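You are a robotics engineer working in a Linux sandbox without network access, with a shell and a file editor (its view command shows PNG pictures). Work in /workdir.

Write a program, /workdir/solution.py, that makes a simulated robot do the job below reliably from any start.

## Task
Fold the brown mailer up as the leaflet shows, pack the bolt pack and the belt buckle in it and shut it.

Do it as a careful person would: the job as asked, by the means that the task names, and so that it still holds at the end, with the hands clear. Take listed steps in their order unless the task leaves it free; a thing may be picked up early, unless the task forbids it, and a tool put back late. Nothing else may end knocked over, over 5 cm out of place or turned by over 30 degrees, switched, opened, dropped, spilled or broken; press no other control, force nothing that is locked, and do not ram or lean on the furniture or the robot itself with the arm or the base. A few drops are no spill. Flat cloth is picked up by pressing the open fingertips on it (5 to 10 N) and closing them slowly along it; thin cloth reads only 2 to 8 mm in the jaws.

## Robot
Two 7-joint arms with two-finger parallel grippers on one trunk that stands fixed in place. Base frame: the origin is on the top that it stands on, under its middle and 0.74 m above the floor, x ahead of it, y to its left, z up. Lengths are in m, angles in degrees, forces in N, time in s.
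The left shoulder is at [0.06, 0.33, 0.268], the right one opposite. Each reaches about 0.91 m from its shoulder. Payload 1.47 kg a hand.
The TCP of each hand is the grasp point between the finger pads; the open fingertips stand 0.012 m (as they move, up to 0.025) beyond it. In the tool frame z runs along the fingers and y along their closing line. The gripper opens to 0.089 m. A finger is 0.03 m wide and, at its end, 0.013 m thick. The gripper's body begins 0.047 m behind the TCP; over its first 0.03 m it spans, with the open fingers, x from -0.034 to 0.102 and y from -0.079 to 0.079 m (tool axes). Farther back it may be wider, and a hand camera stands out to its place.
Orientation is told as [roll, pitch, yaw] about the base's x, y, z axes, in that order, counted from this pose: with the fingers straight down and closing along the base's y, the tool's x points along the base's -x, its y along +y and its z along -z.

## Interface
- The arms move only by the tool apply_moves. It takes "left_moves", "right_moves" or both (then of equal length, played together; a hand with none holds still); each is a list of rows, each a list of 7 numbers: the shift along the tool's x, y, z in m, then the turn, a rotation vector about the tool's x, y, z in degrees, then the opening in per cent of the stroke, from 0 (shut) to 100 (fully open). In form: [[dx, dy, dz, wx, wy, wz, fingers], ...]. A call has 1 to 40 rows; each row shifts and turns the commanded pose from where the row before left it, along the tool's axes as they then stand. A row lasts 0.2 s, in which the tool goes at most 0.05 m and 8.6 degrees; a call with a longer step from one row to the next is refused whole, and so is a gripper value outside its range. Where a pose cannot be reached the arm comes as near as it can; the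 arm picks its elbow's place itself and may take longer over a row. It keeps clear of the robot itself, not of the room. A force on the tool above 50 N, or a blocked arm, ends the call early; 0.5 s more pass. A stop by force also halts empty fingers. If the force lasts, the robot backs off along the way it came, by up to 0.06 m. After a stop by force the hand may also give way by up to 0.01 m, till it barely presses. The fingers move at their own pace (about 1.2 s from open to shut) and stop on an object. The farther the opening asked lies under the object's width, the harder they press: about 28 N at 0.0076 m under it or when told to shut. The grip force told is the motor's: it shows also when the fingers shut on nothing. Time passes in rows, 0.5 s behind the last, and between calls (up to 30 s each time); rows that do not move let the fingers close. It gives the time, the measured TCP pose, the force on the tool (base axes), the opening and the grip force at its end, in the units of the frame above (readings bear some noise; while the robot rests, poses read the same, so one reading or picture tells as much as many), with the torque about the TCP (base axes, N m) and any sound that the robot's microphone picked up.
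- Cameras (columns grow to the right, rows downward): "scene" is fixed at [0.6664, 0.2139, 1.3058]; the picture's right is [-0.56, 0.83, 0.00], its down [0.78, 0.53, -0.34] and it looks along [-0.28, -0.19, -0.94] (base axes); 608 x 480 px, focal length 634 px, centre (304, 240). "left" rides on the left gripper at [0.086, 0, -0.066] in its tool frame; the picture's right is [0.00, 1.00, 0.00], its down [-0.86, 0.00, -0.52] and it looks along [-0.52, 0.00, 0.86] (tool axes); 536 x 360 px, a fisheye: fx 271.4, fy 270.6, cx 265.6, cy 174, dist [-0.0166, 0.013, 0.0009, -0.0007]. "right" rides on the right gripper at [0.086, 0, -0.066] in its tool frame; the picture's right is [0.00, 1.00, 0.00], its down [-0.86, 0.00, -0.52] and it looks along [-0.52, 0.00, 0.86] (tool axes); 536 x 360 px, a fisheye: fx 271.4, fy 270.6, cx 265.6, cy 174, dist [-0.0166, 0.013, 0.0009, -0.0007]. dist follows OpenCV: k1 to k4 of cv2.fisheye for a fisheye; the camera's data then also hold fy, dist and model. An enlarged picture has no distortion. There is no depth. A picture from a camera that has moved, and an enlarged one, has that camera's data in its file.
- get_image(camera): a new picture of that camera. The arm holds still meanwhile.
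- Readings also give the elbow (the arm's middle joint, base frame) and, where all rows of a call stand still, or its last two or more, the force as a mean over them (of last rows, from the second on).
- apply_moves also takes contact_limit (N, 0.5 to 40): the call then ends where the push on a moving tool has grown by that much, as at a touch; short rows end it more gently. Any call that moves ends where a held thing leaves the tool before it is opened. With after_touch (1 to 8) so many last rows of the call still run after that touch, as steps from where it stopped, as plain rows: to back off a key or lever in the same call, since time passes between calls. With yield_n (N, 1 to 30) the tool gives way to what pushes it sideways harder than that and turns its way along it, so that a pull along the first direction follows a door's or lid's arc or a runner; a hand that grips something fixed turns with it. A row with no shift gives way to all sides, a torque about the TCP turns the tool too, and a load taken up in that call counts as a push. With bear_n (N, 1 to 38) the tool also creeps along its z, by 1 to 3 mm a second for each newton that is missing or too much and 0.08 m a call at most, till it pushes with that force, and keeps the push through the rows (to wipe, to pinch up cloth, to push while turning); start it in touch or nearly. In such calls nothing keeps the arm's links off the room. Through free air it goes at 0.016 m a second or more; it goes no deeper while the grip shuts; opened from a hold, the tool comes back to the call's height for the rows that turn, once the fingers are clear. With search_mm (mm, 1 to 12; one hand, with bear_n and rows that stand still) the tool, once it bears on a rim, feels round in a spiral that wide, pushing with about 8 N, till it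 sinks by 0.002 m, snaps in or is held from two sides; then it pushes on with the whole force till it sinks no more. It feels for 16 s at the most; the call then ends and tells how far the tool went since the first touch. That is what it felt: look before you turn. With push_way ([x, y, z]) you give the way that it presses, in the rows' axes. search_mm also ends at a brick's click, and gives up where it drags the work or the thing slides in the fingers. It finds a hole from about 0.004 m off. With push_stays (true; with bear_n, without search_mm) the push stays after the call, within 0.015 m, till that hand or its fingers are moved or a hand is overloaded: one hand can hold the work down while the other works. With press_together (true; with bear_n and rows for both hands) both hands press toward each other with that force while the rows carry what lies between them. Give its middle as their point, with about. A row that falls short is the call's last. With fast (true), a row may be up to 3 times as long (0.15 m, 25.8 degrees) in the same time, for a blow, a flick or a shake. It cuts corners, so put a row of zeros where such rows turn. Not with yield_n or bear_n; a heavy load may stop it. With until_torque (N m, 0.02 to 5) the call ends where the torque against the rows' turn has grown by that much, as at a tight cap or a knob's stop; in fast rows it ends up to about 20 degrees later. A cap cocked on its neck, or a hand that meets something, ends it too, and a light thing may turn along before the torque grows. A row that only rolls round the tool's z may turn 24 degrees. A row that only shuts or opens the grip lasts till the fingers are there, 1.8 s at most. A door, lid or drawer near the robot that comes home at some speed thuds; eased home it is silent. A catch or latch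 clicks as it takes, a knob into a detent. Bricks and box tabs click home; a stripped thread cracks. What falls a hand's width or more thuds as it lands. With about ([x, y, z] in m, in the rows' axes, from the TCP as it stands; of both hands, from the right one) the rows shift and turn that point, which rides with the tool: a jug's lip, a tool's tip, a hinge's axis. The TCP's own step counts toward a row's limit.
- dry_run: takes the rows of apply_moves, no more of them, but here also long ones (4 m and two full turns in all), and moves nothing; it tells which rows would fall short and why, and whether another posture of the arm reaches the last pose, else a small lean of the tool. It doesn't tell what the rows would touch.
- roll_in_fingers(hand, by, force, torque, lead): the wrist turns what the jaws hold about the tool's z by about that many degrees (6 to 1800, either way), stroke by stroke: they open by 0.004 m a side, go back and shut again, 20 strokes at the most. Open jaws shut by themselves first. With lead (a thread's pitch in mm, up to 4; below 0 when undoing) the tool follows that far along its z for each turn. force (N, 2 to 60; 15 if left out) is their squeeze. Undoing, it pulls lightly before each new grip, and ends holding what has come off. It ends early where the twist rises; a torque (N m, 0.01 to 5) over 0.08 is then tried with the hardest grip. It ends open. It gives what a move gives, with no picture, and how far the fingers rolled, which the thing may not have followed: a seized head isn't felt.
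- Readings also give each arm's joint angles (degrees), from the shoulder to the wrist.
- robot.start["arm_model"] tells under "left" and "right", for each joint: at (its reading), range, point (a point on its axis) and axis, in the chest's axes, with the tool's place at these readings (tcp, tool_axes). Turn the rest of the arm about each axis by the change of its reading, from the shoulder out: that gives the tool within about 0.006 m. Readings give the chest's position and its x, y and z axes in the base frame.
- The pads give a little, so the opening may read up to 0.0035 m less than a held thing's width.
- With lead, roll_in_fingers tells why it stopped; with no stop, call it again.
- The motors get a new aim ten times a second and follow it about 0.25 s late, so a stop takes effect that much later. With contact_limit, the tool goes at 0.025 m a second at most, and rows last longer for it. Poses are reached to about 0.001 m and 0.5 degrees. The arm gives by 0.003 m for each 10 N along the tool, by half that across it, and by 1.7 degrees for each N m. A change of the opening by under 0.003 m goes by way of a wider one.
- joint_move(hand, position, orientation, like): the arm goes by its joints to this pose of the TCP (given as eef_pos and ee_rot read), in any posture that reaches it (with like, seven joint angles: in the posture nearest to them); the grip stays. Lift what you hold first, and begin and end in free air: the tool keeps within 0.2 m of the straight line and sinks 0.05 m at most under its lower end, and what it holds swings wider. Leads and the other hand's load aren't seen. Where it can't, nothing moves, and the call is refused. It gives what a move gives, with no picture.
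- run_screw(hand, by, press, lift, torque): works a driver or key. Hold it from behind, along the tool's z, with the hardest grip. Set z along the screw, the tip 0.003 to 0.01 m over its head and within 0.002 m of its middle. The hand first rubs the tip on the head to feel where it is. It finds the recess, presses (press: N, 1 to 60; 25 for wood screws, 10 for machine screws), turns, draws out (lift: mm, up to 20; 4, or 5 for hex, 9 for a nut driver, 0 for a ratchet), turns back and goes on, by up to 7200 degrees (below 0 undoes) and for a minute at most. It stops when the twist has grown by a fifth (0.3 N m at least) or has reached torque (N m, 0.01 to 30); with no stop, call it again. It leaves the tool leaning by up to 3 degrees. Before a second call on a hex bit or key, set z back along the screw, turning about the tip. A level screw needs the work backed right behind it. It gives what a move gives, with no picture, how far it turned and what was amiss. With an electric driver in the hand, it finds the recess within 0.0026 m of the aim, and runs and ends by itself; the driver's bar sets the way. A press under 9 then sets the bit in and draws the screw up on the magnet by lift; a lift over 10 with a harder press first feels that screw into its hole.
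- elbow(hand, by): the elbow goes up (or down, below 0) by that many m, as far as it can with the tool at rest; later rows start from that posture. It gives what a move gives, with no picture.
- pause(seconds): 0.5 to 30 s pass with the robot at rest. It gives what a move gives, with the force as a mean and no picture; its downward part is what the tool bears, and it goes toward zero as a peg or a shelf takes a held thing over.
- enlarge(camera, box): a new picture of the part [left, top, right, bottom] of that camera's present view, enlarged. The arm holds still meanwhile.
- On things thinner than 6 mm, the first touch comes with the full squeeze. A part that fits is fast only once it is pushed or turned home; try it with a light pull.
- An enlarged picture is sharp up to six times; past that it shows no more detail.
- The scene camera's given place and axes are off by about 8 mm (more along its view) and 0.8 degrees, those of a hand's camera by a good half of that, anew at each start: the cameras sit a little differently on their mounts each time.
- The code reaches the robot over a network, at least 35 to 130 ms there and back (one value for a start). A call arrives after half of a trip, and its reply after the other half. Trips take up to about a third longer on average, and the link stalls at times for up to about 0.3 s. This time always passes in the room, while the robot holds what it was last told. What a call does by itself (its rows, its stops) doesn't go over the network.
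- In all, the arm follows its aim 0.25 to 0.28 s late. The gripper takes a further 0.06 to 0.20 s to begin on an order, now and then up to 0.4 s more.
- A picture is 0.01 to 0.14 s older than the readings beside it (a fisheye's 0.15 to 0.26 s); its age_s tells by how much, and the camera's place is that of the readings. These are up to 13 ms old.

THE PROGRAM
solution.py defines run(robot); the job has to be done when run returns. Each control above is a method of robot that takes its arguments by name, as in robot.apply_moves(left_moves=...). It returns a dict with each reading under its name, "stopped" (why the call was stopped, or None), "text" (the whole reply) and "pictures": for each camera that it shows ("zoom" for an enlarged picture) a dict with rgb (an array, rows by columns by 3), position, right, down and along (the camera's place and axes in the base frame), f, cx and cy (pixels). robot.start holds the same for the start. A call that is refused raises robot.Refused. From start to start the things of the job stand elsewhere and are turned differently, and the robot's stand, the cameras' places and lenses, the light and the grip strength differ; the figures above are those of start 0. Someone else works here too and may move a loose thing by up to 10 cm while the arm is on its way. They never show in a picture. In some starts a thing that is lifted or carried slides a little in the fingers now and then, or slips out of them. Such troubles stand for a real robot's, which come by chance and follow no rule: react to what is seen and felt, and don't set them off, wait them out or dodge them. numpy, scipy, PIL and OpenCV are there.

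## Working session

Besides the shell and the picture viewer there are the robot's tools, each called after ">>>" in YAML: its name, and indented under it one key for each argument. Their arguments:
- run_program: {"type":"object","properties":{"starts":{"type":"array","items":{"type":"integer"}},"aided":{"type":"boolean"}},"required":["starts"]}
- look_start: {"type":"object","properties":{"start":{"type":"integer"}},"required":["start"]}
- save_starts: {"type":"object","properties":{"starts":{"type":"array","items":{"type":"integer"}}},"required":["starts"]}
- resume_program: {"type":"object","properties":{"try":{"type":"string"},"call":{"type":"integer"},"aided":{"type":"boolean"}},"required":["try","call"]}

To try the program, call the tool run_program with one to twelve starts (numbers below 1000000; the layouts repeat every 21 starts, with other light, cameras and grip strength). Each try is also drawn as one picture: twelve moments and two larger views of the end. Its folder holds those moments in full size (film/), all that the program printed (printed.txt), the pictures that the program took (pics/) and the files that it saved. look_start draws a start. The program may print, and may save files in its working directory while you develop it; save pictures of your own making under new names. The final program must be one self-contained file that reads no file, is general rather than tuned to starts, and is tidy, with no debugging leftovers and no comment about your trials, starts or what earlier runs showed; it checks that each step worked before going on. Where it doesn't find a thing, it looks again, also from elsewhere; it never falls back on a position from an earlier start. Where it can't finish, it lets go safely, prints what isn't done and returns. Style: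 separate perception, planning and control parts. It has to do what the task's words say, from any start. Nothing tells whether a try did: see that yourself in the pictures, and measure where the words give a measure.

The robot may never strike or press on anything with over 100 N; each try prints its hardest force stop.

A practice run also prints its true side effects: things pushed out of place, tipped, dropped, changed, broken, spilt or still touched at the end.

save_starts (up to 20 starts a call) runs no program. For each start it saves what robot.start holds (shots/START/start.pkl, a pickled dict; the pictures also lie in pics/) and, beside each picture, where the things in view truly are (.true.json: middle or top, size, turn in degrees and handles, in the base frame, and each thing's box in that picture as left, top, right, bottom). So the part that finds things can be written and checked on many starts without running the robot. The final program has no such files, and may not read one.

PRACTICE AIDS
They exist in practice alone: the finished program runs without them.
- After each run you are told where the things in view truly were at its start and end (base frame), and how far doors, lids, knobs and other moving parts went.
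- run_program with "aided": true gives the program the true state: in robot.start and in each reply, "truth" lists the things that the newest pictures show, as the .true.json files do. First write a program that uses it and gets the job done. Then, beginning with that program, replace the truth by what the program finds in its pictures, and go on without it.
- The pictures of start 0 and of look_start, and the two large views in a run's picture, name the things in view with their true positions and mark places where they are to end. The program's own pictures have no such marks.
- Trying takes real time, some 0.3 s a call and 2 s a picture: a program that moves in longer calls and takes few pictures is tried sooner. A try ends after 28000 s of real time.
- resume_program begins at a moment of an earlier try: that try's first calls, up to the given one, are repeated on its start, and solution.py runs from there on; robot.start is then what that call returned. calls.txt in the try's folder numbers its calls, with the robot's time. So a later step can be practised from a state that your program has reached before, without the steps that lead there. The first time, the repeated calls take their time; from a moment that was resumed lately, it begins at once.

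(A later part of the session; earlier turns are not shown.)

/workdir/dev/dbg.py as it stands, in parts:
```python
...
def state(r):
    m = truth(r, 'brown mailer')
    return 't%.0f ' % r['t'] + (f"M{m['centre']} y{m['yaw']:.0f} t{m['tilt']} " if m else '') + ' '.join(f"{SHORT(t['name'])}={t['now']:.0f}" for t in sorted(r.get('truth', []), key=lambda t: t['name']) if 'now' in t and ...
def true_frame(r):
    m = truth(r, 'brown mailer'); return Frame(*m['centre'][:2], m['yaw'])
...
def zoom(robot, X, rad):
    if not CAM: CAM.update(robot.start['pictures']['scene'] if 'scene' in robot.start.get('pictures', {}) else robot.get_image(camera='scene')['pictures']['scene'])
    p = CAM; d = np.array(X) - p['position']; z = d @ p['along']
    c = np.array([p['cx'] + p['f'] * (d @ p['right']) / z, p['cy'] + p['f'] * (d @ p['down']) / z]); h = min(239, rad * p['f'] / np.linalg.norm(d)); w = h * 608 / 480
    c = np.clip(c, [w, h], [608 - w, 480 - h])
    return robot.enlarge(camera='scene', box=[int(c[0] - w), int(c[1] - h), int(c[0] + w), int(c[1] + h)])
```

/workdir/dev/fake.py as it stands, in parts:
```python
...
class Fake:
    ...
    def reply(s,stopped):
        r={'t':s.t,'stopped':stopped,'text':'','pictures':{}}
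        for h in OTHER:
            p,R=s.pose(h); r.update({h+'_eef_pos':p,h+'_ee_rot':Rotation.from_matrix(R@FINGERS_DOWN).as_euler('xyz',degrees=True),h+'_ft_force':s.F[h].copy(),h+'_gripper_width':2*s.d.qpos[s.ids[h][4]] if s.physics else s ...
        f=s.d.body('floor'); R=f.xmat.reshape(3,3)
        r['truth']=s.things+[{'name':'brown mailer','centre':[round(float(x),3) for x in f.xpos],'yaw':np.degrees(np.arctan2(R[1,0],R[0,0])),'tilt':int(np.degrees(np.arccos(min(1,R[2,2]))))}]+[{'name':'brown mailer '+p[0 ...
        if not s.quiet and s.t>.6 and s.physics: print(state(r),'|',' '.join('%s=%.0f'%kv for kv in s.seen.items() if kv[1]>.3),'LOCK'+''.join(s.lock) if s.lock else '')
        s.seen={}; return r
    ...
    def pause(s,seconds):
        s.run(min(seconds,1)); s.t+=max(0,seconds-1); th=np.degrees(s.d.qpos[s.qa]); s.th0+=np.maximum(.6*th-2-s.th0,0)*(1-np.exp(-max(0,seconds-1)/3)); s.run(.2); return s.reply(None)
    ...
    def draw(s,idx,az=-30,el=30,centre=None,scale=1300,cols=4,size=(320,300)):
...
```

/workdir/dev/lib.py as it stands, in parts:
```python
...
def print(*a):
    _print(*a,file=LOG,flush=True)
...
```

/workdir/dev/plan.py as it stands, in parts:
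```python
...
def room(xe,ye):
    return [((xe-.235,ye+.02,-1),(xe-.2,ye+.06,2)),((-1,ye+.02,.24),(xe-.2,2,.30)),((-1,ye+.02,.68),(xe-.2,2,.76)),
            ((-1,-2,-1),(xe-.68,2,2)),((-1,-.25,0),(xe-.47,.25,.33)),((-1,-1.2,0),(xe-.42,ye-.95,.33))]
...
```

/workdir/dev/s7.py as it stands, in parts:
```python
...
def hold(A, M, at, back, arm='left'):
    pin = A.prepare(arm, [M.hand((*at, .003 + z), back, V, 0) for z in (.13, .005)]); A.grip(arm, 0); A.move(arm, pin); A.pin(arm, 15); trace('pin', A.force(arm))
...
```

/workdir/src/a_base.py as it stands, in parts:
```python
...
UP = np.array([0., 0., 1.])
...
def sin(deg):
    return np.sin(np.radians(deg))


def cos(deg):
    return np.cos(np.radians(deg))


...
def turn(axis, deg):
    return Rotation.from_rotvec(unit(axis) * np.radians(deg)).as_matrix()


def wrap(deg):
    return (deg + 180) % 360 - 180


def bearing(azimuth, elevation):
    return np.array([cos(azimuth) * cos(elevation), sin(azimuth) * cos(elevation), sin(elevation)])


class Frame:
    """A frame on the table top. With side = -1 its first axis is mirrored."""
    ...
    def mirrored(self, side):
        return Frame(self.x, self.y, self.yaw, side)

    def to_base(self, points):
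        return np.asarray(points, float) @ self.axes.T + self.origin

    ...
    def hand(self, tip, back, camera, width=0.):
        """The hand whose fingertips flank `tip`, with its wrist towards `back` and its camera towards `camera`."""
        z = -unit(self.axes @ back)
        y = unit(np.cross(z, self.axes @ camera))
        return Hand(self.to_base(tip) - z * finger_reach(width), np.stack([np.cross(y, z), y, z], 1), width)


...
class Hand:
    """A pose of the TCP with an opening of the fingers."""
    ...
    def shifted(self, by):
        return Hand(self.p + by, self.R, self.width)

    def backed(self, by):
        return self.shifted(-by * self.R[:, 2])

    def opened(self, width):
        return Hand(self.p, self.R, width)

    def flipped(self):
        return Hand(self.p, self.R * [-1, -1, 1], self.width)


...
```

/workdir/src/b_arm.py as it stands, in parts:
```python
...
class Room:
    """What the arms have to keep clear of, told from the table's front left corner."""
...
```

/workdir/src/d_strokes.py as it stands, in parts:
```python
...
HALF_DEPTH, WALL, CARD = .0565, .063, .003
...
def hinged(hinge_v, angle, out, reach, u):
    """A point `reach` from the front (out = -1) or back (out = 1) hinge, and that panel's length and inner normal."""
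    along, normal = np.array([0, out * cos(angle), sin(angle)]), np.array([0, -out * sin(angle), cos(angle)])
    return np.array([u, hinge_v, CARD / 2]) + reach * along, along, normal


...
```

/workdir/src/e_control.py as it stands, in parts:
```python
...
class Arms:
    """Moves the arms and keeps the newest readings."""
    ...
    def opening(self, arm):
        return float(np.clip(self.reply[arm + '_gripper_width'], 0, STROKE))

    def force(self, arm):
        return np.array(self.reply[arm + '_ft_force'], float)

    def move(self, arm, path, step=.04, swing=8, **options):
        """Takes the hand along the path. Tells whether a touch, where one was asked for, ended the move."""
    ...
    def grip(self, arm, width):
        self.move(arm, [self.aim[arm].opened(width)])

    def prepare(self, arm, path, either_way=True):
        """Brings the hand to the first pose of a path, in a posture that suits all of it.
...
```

```bash
cd /workdir; cat dev/s1.py dev/s7.py dev/t7.py dev/e8.py
```

```text
def obstacles(room, M, walls=False, lid=False):
    room.work = [(M, ((-.145, -.11, -1), (.145, .11, .07)))] * walls + [(M, ((-.14, .04, -1), (.14, .15, .23)))] * lid
def drag(A, arm, M, dx):
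    w = [M.hand((0, -.02, z), UP, V, STROKE) for z in (.12, .008)]
    w = A.prepare(arm, w + [w[1].shifted((dx, 0, 0))])
    A.move(arm, w[:2]); A.move(arm, [w[1].shifted((0, 0, -.012))], contact_limit=2.)
    h = A.aim[arm].shifted((0, 0, -.0015)); A.move(arm, [h]); trace('press', h.p, A.force(arm))
    A.move(arm, [h.shifted((dx, 0, 0))], step=.008); trace('drag', dx, A.force(arm), state(A.reply))
    A.move(arm, [A.aim[arm].shifted((0, 0, .1))])
def front(A):
    M = true_frame(A.reply); arm = 'right' if M.yaw < 100 else 'left'; u = .06 if M.yaw < 90 else -.06
    for k in range(4):
        M = true_frame(A.reply); dx = A.room.front + .018 - M.to_base((u, -HALF_DEPTH - .036, 0))[0]
        if dx < .004: break
        drag(A, arm, M, dx)
    sk = (35 if arm == 'left' else -35) - (M.yaw - 90)
    P = lambda a, w=0.: pinch(M, -1, a, .036, u, sk, w)
    w = [P(0, .03).backed(.06).shifted((0, 0, .1)), P(0, .03).backed(.06), P(0, .03), P(0)] + [P(a) for a in range(10, 131, 10)] + [P(a) for a in range(120, 79, -10)]
    w += [P(80, .03), P(80, .03).backed(.09)]
    w = A.prepare(arm, w); A.move(arm, w[:2]); A.move(arm, w[2:3], step=.015); trace('at', state(A.reply), A.force(arm)); A.grip(arm, 0); trace('grip', A.opening(arm), A.force(arm), state(A.reply))
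    for a, b in ((4, 7), (7, 13), (13, 17), (17, 22)):
        A.move(arm, w[a:b], swing=5.1); trace('fold', A.opening(arm), A.force(arm), state(A.reply))
    A.grip(arm, .03); A.move(arm, w[-1:]); trace('free', state(A.reply))
    return arm
def park(A, arm):
    s = 1 if arm == 'left' else -1
    A.prepare(arm, [Frame(0, 0, 0).hand((.45, s * .36, .25), UP, U, A.aim[arm].width)])
def slide(M, goal, bulge):
    return [Frame(M.x + (goal.x - M.x) * f + bulge[0] * sin(180 * f), M.y + (goal.y - M.y) * f + bulge[1] * sin(180 * f), M.yaw + wrap(goal.yaw - M.yaw) * f) for f in np.linspace(0, 1, 15)[1:]]
def take(A, side, frames=(), lid=False):
    arm = 'left' if side > 0 else 'right'; M = true_frame(A.reply); obstacles(A.room, M, True, lid)
    def P(F, a, w=0.):
        tip, along, n = hinged(-HALF_DEPTH, a, -1, .024, -.05); return F.mirrored(side).hand(tip, along, -U, w)
    w = [P(M, 75, .05).backed(.09), P(M, 75, .05), P(M, 75), P(M, 90)] + [P(F, 90) for F in frames]
    w = A.prepare(arm, w + [w[-1].backed(.09)], False); A.grip(arm, .05); A.move(arm, w[:2], step=.02); A.grip(arm, 0); trace('grip', A.opening(arm), A.force(arm), state(A.reply))
    A.move(arm, w[3:-1], step=.02, swing=5); trace('carried', A.force(arm), state(A.reply))
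def leave(A, side):
    arm = 'left' if side > 0 else 'right'; M = true_frame(A.reply).mirrored(side); p = M.to_base((0, -HALF_DEPTH, CARD / 2)); h = A.aim[arm]
    R = turn(true_frame(A.reply).axes[:, 0], 17); h = Hand(p + R @ (h.p - p), R @ h.R, 0)
    A.move(arm, [h], swing=5); A.grip(arm, .04); A.move(arm, [h.opened(.04).backed(.07)]); trace('left', state(A.reply))
def back(A, side=1):
    M = true_frame(A.reply).mirrored(side); obstacles(A.room, M, True); arm = 'right' if side > 0 else 'left'; oth = OTHER[arm]
    leave(A, side)
    w = [M.hand((.01, -.01, .003 + z), bearing(-90, 70), V, 0) for z in (.12, .004)]
    pin = A.prepare(oth, w, False); A.grip(oth, 0); A.move(oth, pin); A.pin(oth, 15); trace('pin', A.force(oth))
    P = lambda a, w=0.: pinch(M, 1, a, .13, .108, 90, w)
    w = [P(0, .03).backed(.05).shifted((0, 0, .12)), P(0, .03).backed(.05), P(0, .03), P(0)] + [P(a + 6 * (a == 130)) for a in range(10, 131, 10)] + [P(a) for a in (120, 110, 100, 85, 73)]
    w += [P(73, .04), P(73, .04).backed(.06)]
    w = A.prepare(arm, w, False); A.grip(arm, .03)
    A.move(arm, w[:2]); A.move(arm, w[2:3], step=.015); trace('at', state(A.reply), A.force(arm)); A.grip(arm, 0); trace('grip', A.opening(arm), A.force(arm), state(A.reply))
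    for a, b in ((4, 5), (5, 7), (7, 12), (12, 14), (14, 17), (17, 22)):
        A.move(arm, w[a:b], swing=5.1); trace('fold', A.opening(arm), A.force(arm), A.force(oth), state(A.reply))
        if b == 12:
            A.unpin(oth); A.move(oth, [pin[1].backed(.1), pin[1].backed(.1).shifted(M.axes @ (-.22, 0, .03))])
    A.grip(arm, .04); A.move(arm, w[-1:]); trace('free', state(A.reply))
def ears(A, side=1):
    M = true_frame(A.reply).mirrored(side); obstacles(A.room, M, True, True); arm = 'right' if side > 0 else 'left'
    H = lambda u, v, z=.028: M.hand((u, v, z), bearing(0, 30), UP, 0)
    parts = [[H(.17, -.09), H(.125, -.09)], [H(.127, -.06)], [H(.122, -.037), H(.11, -.026)], [H(.09, -.019)], [H(.074, -.023)], [H(.1, -.02), H(.17, -.02)],
             [H(.19, .12), H(.125, .12)], [H(.125, .065)], [H(.122, .048), H(.11, .036)], [H(.092, .031)], [H(.074, .036)], [H(.1, .03), H(.18, .03)],
             [H(.18, .15, .13), H(.11, .15, .13), H(.11, .065, .13)], [H(.11, .12, .13), H(.2, .12, .13)]]
    A.prepare(arm, [H(.2, -.09, .1)] + sum(parts, []), False); A.grip(arm, 0)
    for w in parts:
        A.move(arm, w, step=.012); trace('ear', np.round(A.force(arm), 1), state(A.reply))
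def run(robot, corner=(.36, .54)):
    A = Arms(robot, Room(*corner))
    park(A, 'left'); arm = front(A); park(A, 'right')
    take(A, 1, slide(true_frame(A.reply), Frame(A.room.front - .08, -.02, -55), (.05, -.03)))
    back(A); take(A, 1, [Frame(A.room.front - .08, -.02, -55)], True); ears(A); zoom(robot, (.28, -.02, .05), .15)
def obstacles(room, M, walls=False, lid=None):
    room.work = [(M, ((-.145, -.07, -1), (.145, .07, .07)))] * walls + [(M, ((-.14, .05, -1), (.14, .085, .23)))] * (lid == 'up')
def play(A, parts, width, name, look=False, either=False, arm='right', step=.012):
    flat = sum([w for w in parts if not callable(w)], []); flip = A.prepare(arm, flat, either)[0] is not flat[0]; A.grip(arm, width)
    for w in parts:
        if callable(w): w(); continue
        A.move(arm, [h.flipped() for h in w] if flip else w, step=step, swing=5); trace(name, np.round(A.force(arm), 1), '%.4f' % A.opening(arm), state(A.reply), 'CLICK' if 'click' in A.reply['text'] else '')
        if look and hasattr(A.robot, 'enlarge'): A.robot.get_image(camera=arm)
    return flip
def dwell(A, T=10):
    def f(): A.reply = A.robot.pause(seconds=T)
    return f
def frame(A, side): return true_frame(A.reply).mirrored(side)
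def slide(M, goal, bulge=(0, 0), by=None):
    by = wrap(goal.yaw - M.yaw) if by is None else by
    return [Frame(M.x + (goal.x - M.x) * f + bulge[0] * sin(180 * f), M.y + (goal.y - M.y) * f + bulge[1] * sin(180 * f), M.yaw + by * f) for f in np.linspace(0, 1, 15)[1:]]
def away(A, arm):
    s = 1 if arm == 'left' else -1
    A.prepare(arm, [Frame(0, 0, 0).hand((.45, s * .36, .25), UP, U, A.aim[arm].width)])
def hold(A, M, at, back, arm='left'):
    pin = A.prepare(arm, [M.hand((*at, .003 + z), back, V, 0) for z in (.13, .005)]); A.grip(arm, 0); A.move(arm, pin); A.pin(arm, 15); trace('pin', A.force(arm))
def release(A, arm='left'):
    A.unpin(arm); A.move(arm, [A.aim[arm].backed(.09)])
def front(A):
    M = frame(A, -1); obstacles(A.room, M)
    hold(A, M, (-.06, .025), bearing(170, 65))
    def H(a, r, pitch, off=.010):
        tip, along, n = hinged(-HALF_DEPTH, a, -1, r, .062); back = unit(bearing(-90, pitch) + U * .35)
        return M.hand(tip - off * n, back, U, 0)
    play(A, [[H(0, .09, 5, .016).shifted((0, 0, .1)), H(0, .09, 5, .016), H(0, .045, 5, .016)], [H(a, .045, 5 + a * .5) for a in range(0, 91, 15)], [H(105, .045, 55, .008), H(120, .047, 62, .006), H(135, .05, 68, .005), H(148, .05, 70, .004)], dwell(A),
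             [H(120, .047, 62, .006), H(90, .045, 55), H(70, .06, 55), H(70, .12, 55)]], 0, 'front', either=True)
    release(A)
def take(A, side, frames=(), lid=None, leave=False):
    M = true_frame(A.reply); obstacles(A.room, M, True, lid); P = lambda F, a, w=0.: wall_grip(F.mirrored(side), a, w); E = frames[-1] if frames else M
    parts = [[P(M, 88, .04).backed(.07), P(M, 88, .04)], [P(M, 88)], [P(M, 90)] + [P(F, 90) for F in frames]] + leave * [[P(E, 90, .03)], [P(E, 90, .03).backed(.07)]]
    play(A, parts, .04, 'take', either=True, arm='left', step=.02)
def back(A):
    M = frame(A, 1); obstacles(A.room, M, True); hold(A, M, (0, -.005), bearing(-150, 80)); P = lambda a, w=0.: pinch(M, 1, a, .135, .108, 90, w)
    def leave(): release(A); A.move('left', [A.aim['left'].shifted(M.axes @ (-.2, 0, .06))])
    play(A, [[P(0, .03).backed(.05).shifted((0, 0, .12)), P(0, .03).backed(.05), P(0, .03)], [P(0)], [P(a) for a in range(10, 61, 10)], leave, [P(a) for a in range(70, 131, 10)], [P(140)], [P(148)], dwell(A), [P(a) for a in range(140, 89, -10)], [P(90, .04)], [P(90, .04).backed(.06)]], .03, 'back')
def ears(A, side):
    M = frame(A, side); obstacles(A.room, M, True, 'up')
    def H(u, v, az=0, roll=0, el=33, z=.027): return M.hand((u, v, z), bearing(az, el), bearing(-90, 90 - roll))
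    def E(a, out, az, e=.036, el=33):
        d, n = np.array([cos(a), -out * sin(a)]), np.array([sin(a), out * cos(a)]); return H(*(np.array([.09, out * HALF_DEPTH]) + e * d + .0105 * n), az, 0, el)
    play(A, [[H(.2, .085, z=.1), H(.19, .085, el=25), H(.13, .085, el=25)], [E(a, 1, az, el=el) for a, az, el in ((0, 0, 25), (25, 0, 25), (50, -10, 30), (75, -20, 33), (100, -25, 35), (125, -30, 38), (148, -30, 40))], dwell(A), [E(120, 1, -30, el=38), E(80, 1, -20), H(.18, .02, -10)],
             [H(.19, -.085), H(.13, -.085)], [E(a, -1, az, el=el) for a, az, el in ((0, 0, 33), (25, 0, 35), (50, 0, 40), (75, 0, 45), (100, 0, 50), (125, 0, 55), (148, 0, 55))], dwell(A), [E(120, -1, 0, el=55), E(80, -1, 0, el=45), H(.18, -.02, z=.08)]], 0, 'ear')
def roll(A, side, arm='right'):
    M = frame(A, side); obstacles(A.room, M, True, 'up')
    def H(u, z, pitch=90, w=.05): return M.hand(np.array([u, -.012, z]) - w / 2 * bearing(0, pitch + 90), bearing(0, pitch) - .25 * V * sin(pitch), -V, w)
    def S(a, pitch, w=0., r=.102): return H(*(np.array([.0933, CARD / 2]) + r * np.array([cos(a), sin(a)]) + .012 * np.array([sin(a), -cos(a)])), pitch, w)
    play(A, [[H(.26, .1, 5, 0), H(.26, -.018, 5, 0), H(.198, -.018, 5, 0)], [S(a, 5 + a * .5) for a in range(0, 61, 10)], [S(75, 45, .05), S(90, 55, .05)], [H(.085, .098, 62), H(.07, .087, 70)], [H(.063, .072, 80)], [H(.063, .06)], [H(.064, .045)], [H(.065, .03)], [H(.072, .026, 90, .036)], [H(.078, .022, 90, .024)], [H(.083, .02, 90, .014)], [H(.09, .02, 90, 0)], [H(.09, .017, 90, 0)], [H(.075, .02, 90, .03)], [H(.075, .11, 90, .03)]], 0, 'roll', arm=arm, either=True)
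def run(robot, corner=(.36, .54)):
    A = Arms(robot, Room(*corner))
    try:
        away(A, 'right'); front(A); away(A, 'right'); take(A, 1, slide(true_frame(A.reply), Frame(.29, -.06, -55), (.05, -.03)), leave=True); back(A); take(A, 1, lid='up'); ears(A, 1); roll(A, 1)
    except Trouble as e: trace(e, state(A.reply), A.force('right'), A.force('left'))
exec(open('/workdir/dev/off.py').read()); exec(open('/workdir/dev/fake.py').read()); exec(open('/workdir/dev/s7.py').read())
trace=lambda *a:print(*a) if a[0] in('prepare','clamp') or isinstance(a[0],Trouble) else None
k=sys.argv[1]; J={'left':[-81,-41,60,126,35,80,145],'right':[-40,-20,31,126,11,71,-14]}
pose,ang={'front':((.275,.06,72),{}),'back':((.29,-.06,-55),{'fw':148}),'ears':((.29,-.06,-55),{'fw':148,'bw':146}),'roll':((.29,-.06,-55),{'fw':148,'bw':146,'rfe':148,'rbe':148})}[k]
F=Fake(14,pose=pose,ang=ang,mu=.7,joints=J); A=Arms(F,Room(.36,.54))
try:
    if k=='front': front(A)
    if k=='back': back(A)
    if k=='ears': take(A,1,lid='up'); ears(A,1)
    if k=='roll': take(A,1,lid='up'); roll(A,1)
except Trouble as e: print(e)
n=len(F.film); F.draw(list(range(max(0,n-12),n)),scale=1200,az=pose[2]-60,el=30,centre=(pose[0],pose[1],.06))
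def run(robot, corner=(.36, .54)):
    A = Arms(robot, Room(*corner)); A.aim['right'].width = 0; A.move('right', [A.aim['right']]); trace(state(A.reply))
    M = true_frame(A.reply); H = lambda *p: paddle(M, *p)
    out = [H(.09, -.019), H(.1, -.02), H(.125, -.03), H(.15, -.03)]; inn = [H(.122, -.037), H(.11, -.026), H(.09, -.019), H(.0715, -.024)]
    A.move('right', out, step=.012); trace('out', state(A.reply))
    for T in (2, 4, 8, 16, 60, 120):
        A.move('right', inn, step=.012); t = A.reply['t']
        while T > 0: r = robot.pause(seconds=min(T, 30)); T -= 30
        trace('in', r['t'] - t, state(r)); A.move('right', out, step=.012); trace('out', state(A.reply))
    A.move('right', inn, step=.012)
    for v in (-.03, -.034, -.038, -.041): A.move('right', [H(.069, v)], step=.012); trace('in', state(A.reply), A.force('right'))
    robot.pause(seconds=20); A.move('right', [H(.069, -.02), H(.075, -.01)] + out, step=.012); trace('out', state(A.reply))
    A.reply = robot.pause(seconds=30); trace('later', state(A.reply))
```

View /workdir/start0/pics/000_scene.png

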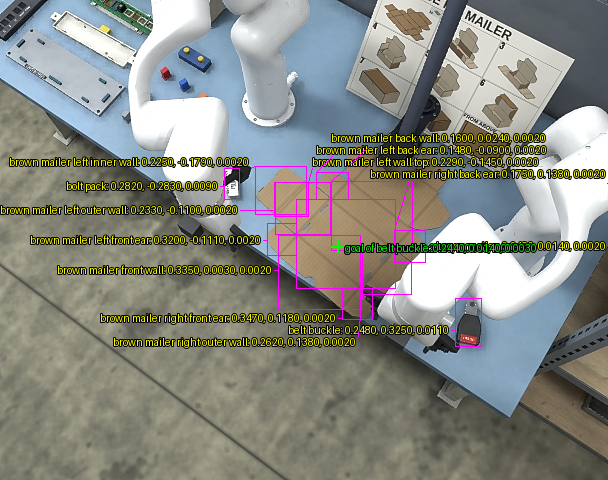

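```bash
cd /workdir
cat > dev/s8.py <<'E'
def obstacles(room, M, walls=False, lid=None):
    room.work = [(M, ((-.145, -.07, -1), (.145, .07, .07)))] * walls + [(M, ((-.14, .05, -1), (.14, .11, .23)))] * (lid == 'up')
def play(A, parts, width, name, look=False, either=False, arm='right', step=.012):
    flat = sum([w for w in parts if not callable(w)], []); flip = A.prepare(arm, flat, either)[0] is not flat[0]; A.grip(arm, width)
    for w in parts:
        if callable(w): w(); continue
        A.move(arm, [h.flipped() for h in w] if flip else w, step=step, swing=5); trace(name, np.round(A.force(arm), 1), '%.4f' % A.opening(arm), state(A.reply), 'CLICK' if 'click' in A.reply['text'] else '')
        if look and hasattr(A.robot, 'enlarge'): zoom(A.robot, true_frame(A.reply).to_base((0, 0, .05)), .14)
    return flip
def dwell(A, T=10):
    def f(): A.reply = A.robot.pause(seconds=T)
    return f
def frame(A, side): return true_frame(A.reply).mirrored(side)
def slide(M, goal, bulge=(0, 0), by=None):
    by = wrap(goal.yaw - M.yaw) if by is None else by
    return [Frame(M.x + (goal.x - M.x) * f + bulge[0] * sin(180 * f), M.y + (goal.y - M.y) * f + bulge[1] * sin(180 * f), M.yaw + by * f) for f in np.linspace(0, 1, 15)[1:]]
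def away(A, arm):
    s = 1 if arm == 'left' else -1
    A.prepare(arm, [Frame(0, 0, 0).hand((.45, s * .36, .25), UP, U, A.aim[arm].width)])
def holder(F, angle, width=0., u=-.05, lean=22):
    tip, along, _ = hinged(-HALF_DEPTH, angle, -1, .028, u)
    return F.hand(tip, along * cos(lean) - U * sin(lean), -U, width)
def take(A, side, frames=(), lid=None, angle=77):
    M = true_frame(A.reply); obstacles(A.room, M, True, lid); P = lambda F, a, w=0.: holder(F.mirrored(side), a, w)
    parts = [[P(M, angle, .04).backed(.07), P(M, angle, .04)], [P(M, angle)], [P(M, 90)] + [P(F, 90) for F in frames]]
    play(A, parts, .04, 'take', arm='left', step=.02)
def leave(A, M, angle=80):
    h = A.aim['left']; p = M.to_base((0, -HALF_DEPTH, CARD / 2)); R = turn(np.cross(M.axes[:, 1], UP), 90 - angle); h = Hand(p + R @ (h.p - p), R @ h.R, 0)
    A.move('left', [h], swing=5); A.grip('left', .03); h = h.opened(.03).backed(.07); A.move('left', [h, h.shifted(M.axes @ (-.1, 0, .03))])
def lid_pinch(M, wall, lid, width=0.):
    knee = hinged(HALF_DEPTH, wall, 1, WALL, .108)[0]; along = hinged(0, lid, 1, 0, 0)[1]
    return M.hand(knee + .072 * along, U, along, width)
def back(A, top=150):
    M = frame(A, 1); obstacles(A.room, M, True); P = lambda a, w=0., l=None: lid_pinch(M, a, min(a, 115) if l is None else l, w)
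    play(A, [[P(0, .03).backed(.05).shifted((0, 0, .12)), P(0, .03).backed(.05), P(0, .03)], [P(0)], [P(a) for a in range(10, 31, 10)], [P(a) for a in range(40, 71, 10)], lambda: leave(A, M), [P(a) for a in range(80, 121, 10)], [P(130)], [P(140)], [P(top)], dwell(A),
             [P(a, 0, l) for a, l in ((140, 115), (125, 105), (105, 88), (88, 73))], [P(88, .04, 73)], [P(88, .04, 73).backed(.06)]], .03, 'back')
def ear_paddle(M, out, angle, az, el, roll, e=.036, z=.027):
    R = M.axes.T @ M.hand((0, 0, 0), bearing(az, el), bearing(-90, 90 - roll)).R
    d, n = np.array([cos(angle), -out * sin(angle), 0]), np.array([sin(angle), out * cos(angle), 0])
    reach = CARD / 2 + .015 * abs(n @ R[:, 0]) + .008 * abs(n @ R[:, 1])
    return M.hand(np.array([.09, out * HALF_DEPTH, z]) + e * d + reach * n, bearing(az, el), bearing(-90, 90 - roll))
def ears(A, side, top=150):
    M = frame(A, side); obstacles(A.room, M, True, 'up')
    B = lambda a, az=-25, el=38, roll=35: ear_paddle(M, 1, a, az, el, roll); b0 = B(0, 0, 25, 20).shifted(M.axes @ (0, .012, 0))
    F = lambda a, az=0, el=45, roll=0: ear_paddle(M, -1, a, az, el, roll); f0 = F(0, 0, 35).shifted(M.axes @ (0, -.015, 0))
    play(A, [[b0.shifted(M.axes @ (.07, 0, .05)), b0.shifted(M.axes @ (.06, 0, 0)), b0], [B(25, 0, 25, 25), B(50, -10, 30, 30)] + [B(a) for a in (75, 100, 125, top)], dwell(A), [B(120), B(85), B(85).shifted(M.axes @ (.06, 0, .01))],
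             [f0.shifted(M.axes @ (.05, 0, .01)), f0], [F(25, 0, 35)] + [F(a) for a in (50, 75, 100, 125, top)], dwell(A), [F(120), F(85), F(85).shifted(M.axes @ (.06, 0, .05))]], 0, 'ear')
def roll(A, side, arm='right', look=False):
    M = frame(A, side); obstacles(A.room, M, True, 'up')
    def H(u, z, pitch=90, w=.034): return M.hand(np.array([u, 0, z]) - w / 2 * bearing(0, pitch + 90), bearing(0, pitch) - .2 * V * sin(pitch), -V, w)
    def S(a, pitch, w=0., r=.112): return H(*(np.array([.0933, CARD / 2]) + r * np.array([cos(a), sin(a)]) + .01 * np.array([sin(a), -cos(a)])), pitch, w)
    play(A, [[H(.26, .08, 35, 0), H(.255, -.028, 35, 0), H(.207, -.028, 35, 0)], [S(a, 35) for a in range(0, 61, 10)], [S(75, 45, .034, .106), S(90, 55, .034, .102)], [H(.085, .098, 62), H(.07, .085, 65)], [H(.064, .07, 65)], [H(.064, .058, 68)], [H(.063, .045, 76)], [H(.063, .03, 85)], [H(.071, .026, 90, .025)], [H(.078, .022, 90, .018)], [H(.083, .02, 90, .012)], [H(.09, .02, 90, 0)], [H(.09, .017, 90, 0)], [H(.075, .02, 90, .03)], [H(.075, .11, 90, .03)]], 0, 'roll', arm=arm, look=look)
E
cat > dev/t8.py <<'E'
exec(open('/workdir/dev/off.py').read()); exec(open('/workdir/dev/fake.py').read()); exec(open('/workdir/dev/s8.py').read())
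trace=lambda *a:print(*a) if a[0] in('prepare','clamp') or isinstance(a[0],Trouble) else None
k=sys.argv[1]; J={'left':[-81,-41,60,126,35,80,145],'right':[-40,-20,31,126,11,71,-14]}; P=(.285,-.04,-55)
pose,ang={'back':(P,{'fw':130}),'ears':(P,{'fw':130,'bw':146}),'roll':(P,{'fw':130,'bw':146,'rfe':148,'rbe':148})}[k]
F=Fake(14,pose=pose,ang=ang,mu=.7,joints=J); A=Arms(F,Room(.36,.54))
try:
    take(A,1,lid=None if k=='back' else 'up')
    if k=='back': back(A)
    if k=='ears': ears(A,1)
    if k=='roll': roll(A,1)
except Trouble as e: print(e)
n=len(F.film); F.draw(list(range(max(0,n-12),n)),scale=1200,az=pose[2]-60,el=30,centre=(pose[0],pose[1],.06))
E
for k in back ears roll; do python dev/t8.py $k 2>&1 | cut -c1-220; done
```

```text
prepare left [ -38.   32.  118.  155.  -72.   52. -103.] 0.009 3
t7 M[0.285, -0.04, 0.002] y-55 t0 fw=76 |  
t9 M[0.285, -0.04, 0.002] y-55 t0 fw=76 |  
t9 M[0.285, -0.04, 0.002] y-55 t0 fw=77 | l.pad+1:fw=11 l.pad-1:fw=11 
t10 M[0.285, -0.04, 0.002] y-55 t0 fw=90 | l.pad+1:fw=18 l.pad-1:fw=16 
prepare right [-24.  71.  43.  74.  35.  95. -35.] 0.037 1
t14 M[0.285, -0.04, 0.002] y-55 t0 fw=90 | l.pad+1:fw=25 l.pad-1:fw=24 
t17 M[0.285, -0.04, 0.002] y-55 t0 fw=90 | l.pad+1:fw=26 l.pad-1:fw=28 
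t18 M[0.285, -0.04, 0.002] y-55 t0 fw=90 | l.pad+1:fw=10 l.pad-1:fw=10 r.pad+1:rlw=9 r.pad-1:rlw=9 
t20 M[0.282, -0.041, 0.01] y-55 t8 bw=6 fw=99 l=16 | l.pad+1:fw=20 l.pad-1:fw=19 r.pad+1:rlw=23 r.pad-1:rlw=34 r.f+1:rlw=10 r.f-1:rlw=1 
t22 M[0.284, -0.041, 0.002] y-55 t0 bw=66 fw=91 l=5 | l.pad+1:fw=20 l.pad-1:fw=21 r.pad+1:rlw=34 r.pad-1:rlw=23 r.f+1:rlw=3 r.f-1:rlw=12 
t23 M[0.284, -0.041, 0.002] y-55 t0 bw=66 fw=81 l=4 | l.pad+1:fw=17 l.pad-1:fw=19 r.pad+1:rlw=42 r.f-1:rlw=17 r.pad-1:rlw=23 
t24 M[0.275, -0.044, 0.005] y-56 t2 bw=54 fw=79 l=13 rlw=-1 | l.pad+1:fw=13 l.pad-1:fw=14 r.pad+1:rlw=23 r.pad-1:rlw=20 
t25 M[0.273, -0.047, 0.005] y-55 t3 bw=53 fw=76 l=13 | l.pad-1:fw=1 r.pad+1:rlw=35 r.pad-1:rlw=22 r.f-1:rlw=2 
t28 M[0.251, -0.062, 0.002] y-54 t0 bw=80 fw=76 l=38 rlw=3 | r.f+1:rlw=5 r.pad+1:rlw=34 r.f-1:rlw=4 r.pad-1:rlw=30 
t28 M[0.25, -0.064, 0.002] y-53 t0 bw=80 fw=76 l=46 rlw=5 | r.f+1:rlw=6 r.pad+1:rlw=31 r.pad-1:rlw=22 
t29 M[0.25, -0.064, 0.002] y-53 t0 bw=79 fw=76 l=54 rlw=9 | r.f+1:rlw=9 r.pad+1:rlw=34 r.pad-1:rlw=22 
t30 M[0.25, -0.064, 0.002] y-52 t0 bw=78 fw=76 l=63 rlw=13 | r.f+1:rlw=12 r.pad+1:rlw=38 r.pad-1:rlw=22 
t40 M[0.249, -0.065, 0.002] y-52 t0 bw=77 fw=76 l=64 rlw=14 | r.f+1:rlw=7 r.pad+1:rlw=30 r.pad-1:rlw=12 
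t43 M[0.247, -0.068, 0.018] y-50 t7 bw=40 fw=76 l=27 rlw=5 | r.f+1:rlw=6 r.pad+1:rlw=29 r.pad-1:rlw=25 r.f-1:rlw=1 
t44 M[0.257, -0.068, 0.002] y-50 t0 bw=42 fw=76 l=35 rlw=6 | r.pad+1:rlw=20 r.pad-1:rlw=22 
t45 M[0.257, -0.068, 0.002] y-50 t0 bw=41 fw=76 l=35 rlw=6 |  
prepare left [ -38.   32.  118.  155.  -72.   52. -103.] 0.009 3
t8 M[0.285, -0.04, 0.002] y-55 t0 bw=85 fw=76 |  
t9 M[0.285, -0.04, 0.002] y-55 t0 bw=85 fw=76 |  
t10 M[0.285, -0.04, 0.002] y-55 t0 bw=83 fw=77 | l.pad+1:fw=18 l.pad-1:fw=12 
t11 M[0.285, -0.04, 0.002] y-55 t0 bw=84 fw=90 | l.pad+1:fw=18 l.pad-1:fw=16 
prepare right [ -60.   80.   74.  105.  -16.   76. -125.] 0.027 1
t15 M[0.285, -0.04, 0.002] y-55 t0 bw=84 fw=90 | l.pad+1:fw=16 l.pad-1:fw=16 
t18 M[0.285, -0.04, 0.002] y-55 t0 bw=84 fw=90 | l.pad+1:fw=25 l.pad-1:fw=25 
t21 M[0.281, -0.042, 0.005] y-57 t1 bw=101 fw=91 low=1 rbe=35 riw=1 row=-6 rwt=4 | l.pad+1:fw=21 l.pad-1:fw=24 r.f-1:rbe=29 l.knuckle:l=3 r.pad+1:rbe=17 
the right arm did not get through: force
prepare left [ -38.   32.  118.  155.  -72.   52. -103.] 0.009 3
t8 M[0.285, -0.04, 0.002] y-55 t0 bw=85 fw=76 rbe=87 rfe=87 |  
t9 M[0.285, -0.04, 0.002] y-55 t0 bw=85 fw=76 rbe=87 rfe=87 |  
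t10 M[0.285, -0.04, 0.002] y-55 t0 bw=83 fw=77 rbe=87 rfe=87 | l.pad+1:fw=15 l.pad-1:fw=16 
t11 M[0.285, -0.04, 0.002] y-55 t0 bw=84 fw=90 rbe=87 rfe=87 | l.pad+1:fw=19 l.pad-1:fw=17 
prepare right [-44.  28.  33. 119.  28.  76. 122.] 0.010 1
t16 M[0.285, -0.04, 0.002] y-55 t0 bw=84 fw=90 rbe=87 rfe=87 | l.pad+1:fw=24 l.pad-1:fw=19 
t19 M[0.285, -0.04, 0.002] y-55 t0 bw=84 fw=90 rbe=87 rfe=87 | l.pad+1:fw=24 l.pad-1:fw=21 r.cam:t=21 r.f+1:riw=1 
t23 M[0.285, -0.041, 0.004] y-55 t1 bw=86 fw=91 rbe=87 rfe=88 riw=2 row=55 rwt=3 | r.cam:t=19 l.pad+1:fw=24 l.pad-1:fw=23 r.f+1:riw=9 
t24 M[0.285, -0.04, 0.002] y-55 t0 bw=85 fw=90 rbe=89 rfe=90 riw=2 row=88 rwt=3 | l.pad+1:fw=15 l.pad-1:fw=14 r.f+1:riw=2 
t26 M[0.285, -0.04, 0.002] y-55 t0 bw=85 fw=90 rbe=90 rfe=90 riw=5 row=90 rwt=52 | l.pad+1:fw=10 l.pad-1:fw=9 r.f+1:riw=4 
t27 M[0.285, -0.04, 0.002] y-55 t0 bw=85 fw=90 rbe=90 rfe=90 riw=5 row=90 rwt=79 | l.pad+1:fw=18 l.pad-1:fw=18 r.f+1:riw=3 r.pad+1:riw=4 r.pad-1:row=3 
t27 M[0.284, -0.04, 0.002] y-55 t0 bw=85 fw=90 rbe=90 rfe=90 riw=7 row=90 rwt=102 | l.pad+1:fw=17 l.pad-1:fw=10 r.pad-1:row=8 r.pad+1:riw=4 
t28 M[0.285, -0.04, 0.002] y-55 t0 bw=86 fw=90 rbe=90 rfe=90 riw=29 row=90 rwt=103 | l.pad+1:fw=15 l.pad-1:fw=16 r.pad+1:riw=5 
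t29 M[0.285, -0.04, 0.002] y-55 t0 bw=86 fw=90 rbe=90 rfe=90 riw=44 row=90 rwt=104 | l.pad+1:fw=9 l.pad-1:fw=9 r.pad+1:riw=4 
t30 M[0.285, -0.04, 0.002] y-55 t0 bw=86 fw=90 rbe=90 rfe=90 riw=56 row=90 rwt=104 | l.pad+1:fw=19 l.pad-1:fw=18 r.pad+1:riw=4 r.pad-1:row=10 
t31 M[0.285, -0.04, 0.002] y-55 t0 bw=86 fw=90 rbe=90 rfe=90 riw=66 row=90 rwt=104 | l.pad+1:fw=16 l.pad-1:fw=15 r.pad-1:row=9 r.pad+1:riw=3 
t31 M[0.285, -0.041, 0.002] y-55 t0 bw=85 fw=90 rbe=90 rfe=90 riw=74 row=90 rwt=100 | l.pad+1:fw=9 l.pad-1:fw=9 r.pad-1:row=6 r.pad+1:riw=17 
t32 M[0.285, -0.04, 0.002] y-55 t0 bw=85 fw=90 rbe=90 rfe=90 riw=90 row=90 rwt=91 | l.pad+1:fw=9 l.pad-1:fw=9 r.pad-1:row=26 r.pad+1:riw=17 r.f+1:riw=3 LOCKr
t33 M[0.285, -0.04, 0.002] y-55 t0 bw=85 fw=90 rbe=90 rfe=90 riw=90 row=90 rwt=91 | l.pad+1:fw=19 l.pad-1:fw=17 r.pad-1:row=19 r.f+1:riw=2 r.pad+1:riw=14 LOCKr
t33 M[0.285, -0.04, 0.002] y-55 t0 bw=85 fw=90 rbe=90 rfe=90 riw=90 row=90 rwt=90 | l.pad+1:fw=15 l.pad-1:fw=16 r.pad-1:row=19 r.f+1:riw=1 r.pad+1:riw=14 LOCKr
t36 M[0.285, -0.04, 0.002] y-55 t0 bw=85 fw=90 rbe=90 rfe=90 riw=90 row=90 rwt=90 | l.pad+1:fw=27 l.f-1:fw=4 l.pad-1:fw=26 LOCKr
```

```bash
cd /workdir; cut -c1-200 runs/019_start14/log.txt; sed -n '40,70p' runs/019_start14/calls.txt | cut -c1-120
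```

```text
prepare left [-81. -41.  60. 126.  35.  80. 145.] 0.040 1
prepare right [ 46.  -1.  20. 135.   0.  46. -96.] 0.040 1
press [0.2356 0.0566 0.0139] [-1.2 -0.2  4.4]
drag 0.05500544248963379 [-3.5 -0.5  7.5] t9 M[0.25, 0.06, 0.002] y71 t0 
prepare right [ 41.   2.  21. 132.  -1.  46. -99.] 0.040 1
press [0.2716 0.0534 0.0139] [-0.4  0.2  2.6]
drag 0.020005442489633762 [-0.2  0.2  1.6] t16 M[0.259, 0.06, 0.001] y71 t0 
prepare right [  38.    2.   23.  131.   -1.   46. -100.] 0.040 1
press [0.2785 0.0545 0.0138] [-2.4 -1.1  4.7]
drag 0.012005442489633755 [-1.9  0.7  3.3] t22 M[0.265, 0.06, 0.002] y71 t0 
prepare right [  35.    3.   25.  131.   -2.   47. -100.] 0.040 1
press [0.285  0.0544 0.0138] [0.7 0.1 4.1]
drag 0.00600544248963375 [-1.8  0.   6.3] t29 M[0.269, 0.06, 0.002] y72 t0 
prepare right [-15.  83.  59.  74.  16.  92. -28.] 0.023 2
at t38 M[0.269, 0.06, 0.002] y72 t0  [ 9.  -5.6 -0.7]
grip 0.0031 [10.1 -3.  -0.3] t40 M[0.269, 0.06, 0.002] y72 t0 
fold 0.0035 [0.2 0.2 3.1] t41 M[0.261, 0.063, 0.002] y72 t0 fw=27
fold 0.0035 [-2.1  2.3  6.7] t44 M[0.265, 0.065, 0.002] y72 t0 fw=88
fold 0.0032 [0.4 1.  4.5] t46 M[0.269, 0.062, 0.002] y70 t0 fw=130
fold 0.0028 [ 0.4 -1.4  9.1] t49 M[0.267, 0.063, 0.002] y71 t0 fw=80
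free t52 M[0.264, 0.062, 0.002] y71 t0 fw=65
prepare right [-40. -20.  31. 126.  11.  71. -14.] 0.040 1
prepare left [-19.  33.  75. 117. -24.  68. -40.] 0.040 1
grip 0.0029 [0.  0.  3.4] t64 M[0.262, 0.062, 0.002] y71 t0 fw=74
carried [-0.1 -0.3  0.4] t70 M[0.28, -0.02, 0.002] y-55 t0 fw=90
left t74 M[0.28, -0.021, 0.002] y-55 t0 fw=65
prepare left [  1.   4.  69. 130. -28.  57. 122.] 0.040 3
pin [-5.6  4.6 17.9]
prepare right [-23.  70.  43.  77.  36.  92. -36.] 0.009 1
at t92 M[0.281, -0.022, 0.002] y-55 t0 fw=65 [-0.2  0.3  0. ]
grip 0.0028 [ 1.  -0.1  0.9] t94 M[0.281, -0.022, 0.002] y-55 t0 fw=65
fold 0.0028 [ 3.8  1.3 -0.6] [-2.9  2.5 14.9] t94 M[0.281, -0.022, 0.002] y-55 t0 bw=8 fw=65 l=2
fold 0.0028 [ 3.3  0.2 -3.6] [-3.4  3.4 16.2] t96 M[0.281, -0.022, 0.002] y-55 t0 bw=27 fw=65 l=4
fold 0.0028 [ 4.  -0.9 -0.7] [-3.4  2.1 15. ] t98 M[0.281, -0.022, 0.002] y-55 t0 bw=78 fw=65 l=2
fold 0.0028 [-0.2  0.   3. ] [ 0.  -0.1  0. ] t103 M[0.269, -0.027, 0.002] y-56 t0 bw=87 l=13
fold 0.0028 [-1.1 -0.3  2.1] [ 0.9  0.  -0.2] t105 M[0.278, -0.021, 0.002] y-54 t0 fw=64 l=3 rlw=1
fold 0.0028 [-0.7 -0.2  1.6] [ 0.4 -1.2 -0.7] t109 M[0.279, -0.021, 0.002] y-55 t0 bw=72 l=1
free t111 M[0.279, -0.021, 0.002] y-56 t0 l=1
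prepare left [  16.  -11.   63.  139.   -5.   52. -155.] 0.031 3
grip 0.0028 [0.1 1.1 0.7] t124 M[0.28, -0.021, 0.002] y-56 t0 bw=62 fw=75
carried [-0.6 -0.3  0.9] t126 M[0.28, -0.021, 0.003] y-55 t2 bw=59 fw=88
prepare right [ -88.   43.   75.  138.    4.   73. -128.] 0.040 1
ear [-0.6  0.8 -0.8] t135 M[0.28, -0.021, 0.003] y-55 t2 bw=59 fw=88
ear [-0.7 -0.1 -0.2] t136 M[0.281, -0.02, 0.003] y-55 t2 bw=59 fw=88 rfe=13
ear [-0.2 -1.5  0.3] t137 M[0.28, -0.02, 0.003] y-55 t2 bw=59 fw=88 rfe=72
ear [-1.1 -0.9 -0.1] t138 M[0.28, -0.02, 0.003] y-55 t2 bw=59 fw=88 rfe=106
ear [ 0.5  0.4 -0.4] t139 M[0.28, -0.021, 0.003] y-55 t2 bw=59 fw=88 rfe=134
ear [-0.3  0.6 -0.1] t142 M[0.28, -0.021, 0.003] y-55 t2 bw=59 fw=88 rfe=68
ear [ 0.1 -0.6  0.9] t146 M[0.28, -0.021, 0.003] y-55 t2 bw=59 fw=88 rfe=68
ear [1.9 0.3 0. ] t148 M[0.279, -0.022, 0.003] y-56 t1 bw=84 fw=89 rbe=13 rfe=68
ear [1.4 0.3 0.4] t149 M[0.28, -0.021, 0.003] y-55 t1 bw=93 fw=89 rbe=68 rfe=68
ear [ 1.  -0.9 -0.3] t150 M[0.28, -0.02, 0.003] y-55 t1 bw=80 fw=88 rbe=105 rfe=68
ear [-0.5 -1.   1. ] t151 M[0.28, -0.02, 0.003] y-55 t2 bw=62 fw=88 rbe=131 rfe=68
ear [-0.1 -0.4  0.4] t153 M[0.28, -0.021, 0.003] y-55 t2 bw=59 fw=88 rbe=66 rfe=68
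ear [-0.1  0.5  0.3] t160 M[0.28, -0.021, 0.003] y-55 t1 bw=92 fw=88 l=2 rbe=66 rfe=68 rlw=3
ear [-0.1 -0.2  0. ] t163 M[0.28, -0.021, 0.003] y-55 t2 bw=63 fw=88 l=1 rbe=66 rfe=68 rlw=2
40 61.9 s apply_moves
41 63.7 s apply_moves
42 70.4 s apply_moves
43 72.1 s apply_moves
44 73.5 s apply_moves
45 74.5 s apply_moves
46 75.9 s joint_move
47 78.6 s joint_move
48 81.7 s joint_move
49 83.2 s apply_moves
50 84.6 s apply_moves
51 85.6 s apply_moves
52 88.3 s joint_move
53 89.1 s apply_moves
54 90.5 s apply_moves
55 91.9 s apply_moves
56 93.5 s apply_moves
57 94.4 s apply_moves
58 95.8 s apply_moves
59 98.4 s apply_moves
60 99.4 s apply_moves
61 101.8 s apply_moves
62 103.2 s apply_moves
63 105.4 s apply_moves
64 108.9 s apply_moves
65 110.3 s apply_moves
66 111.3 s apply_moves
67 113.1 s joint_move
68 117.8 s joint_move
69 119.2 s joint_move
70 120.8 s apply_moves
```

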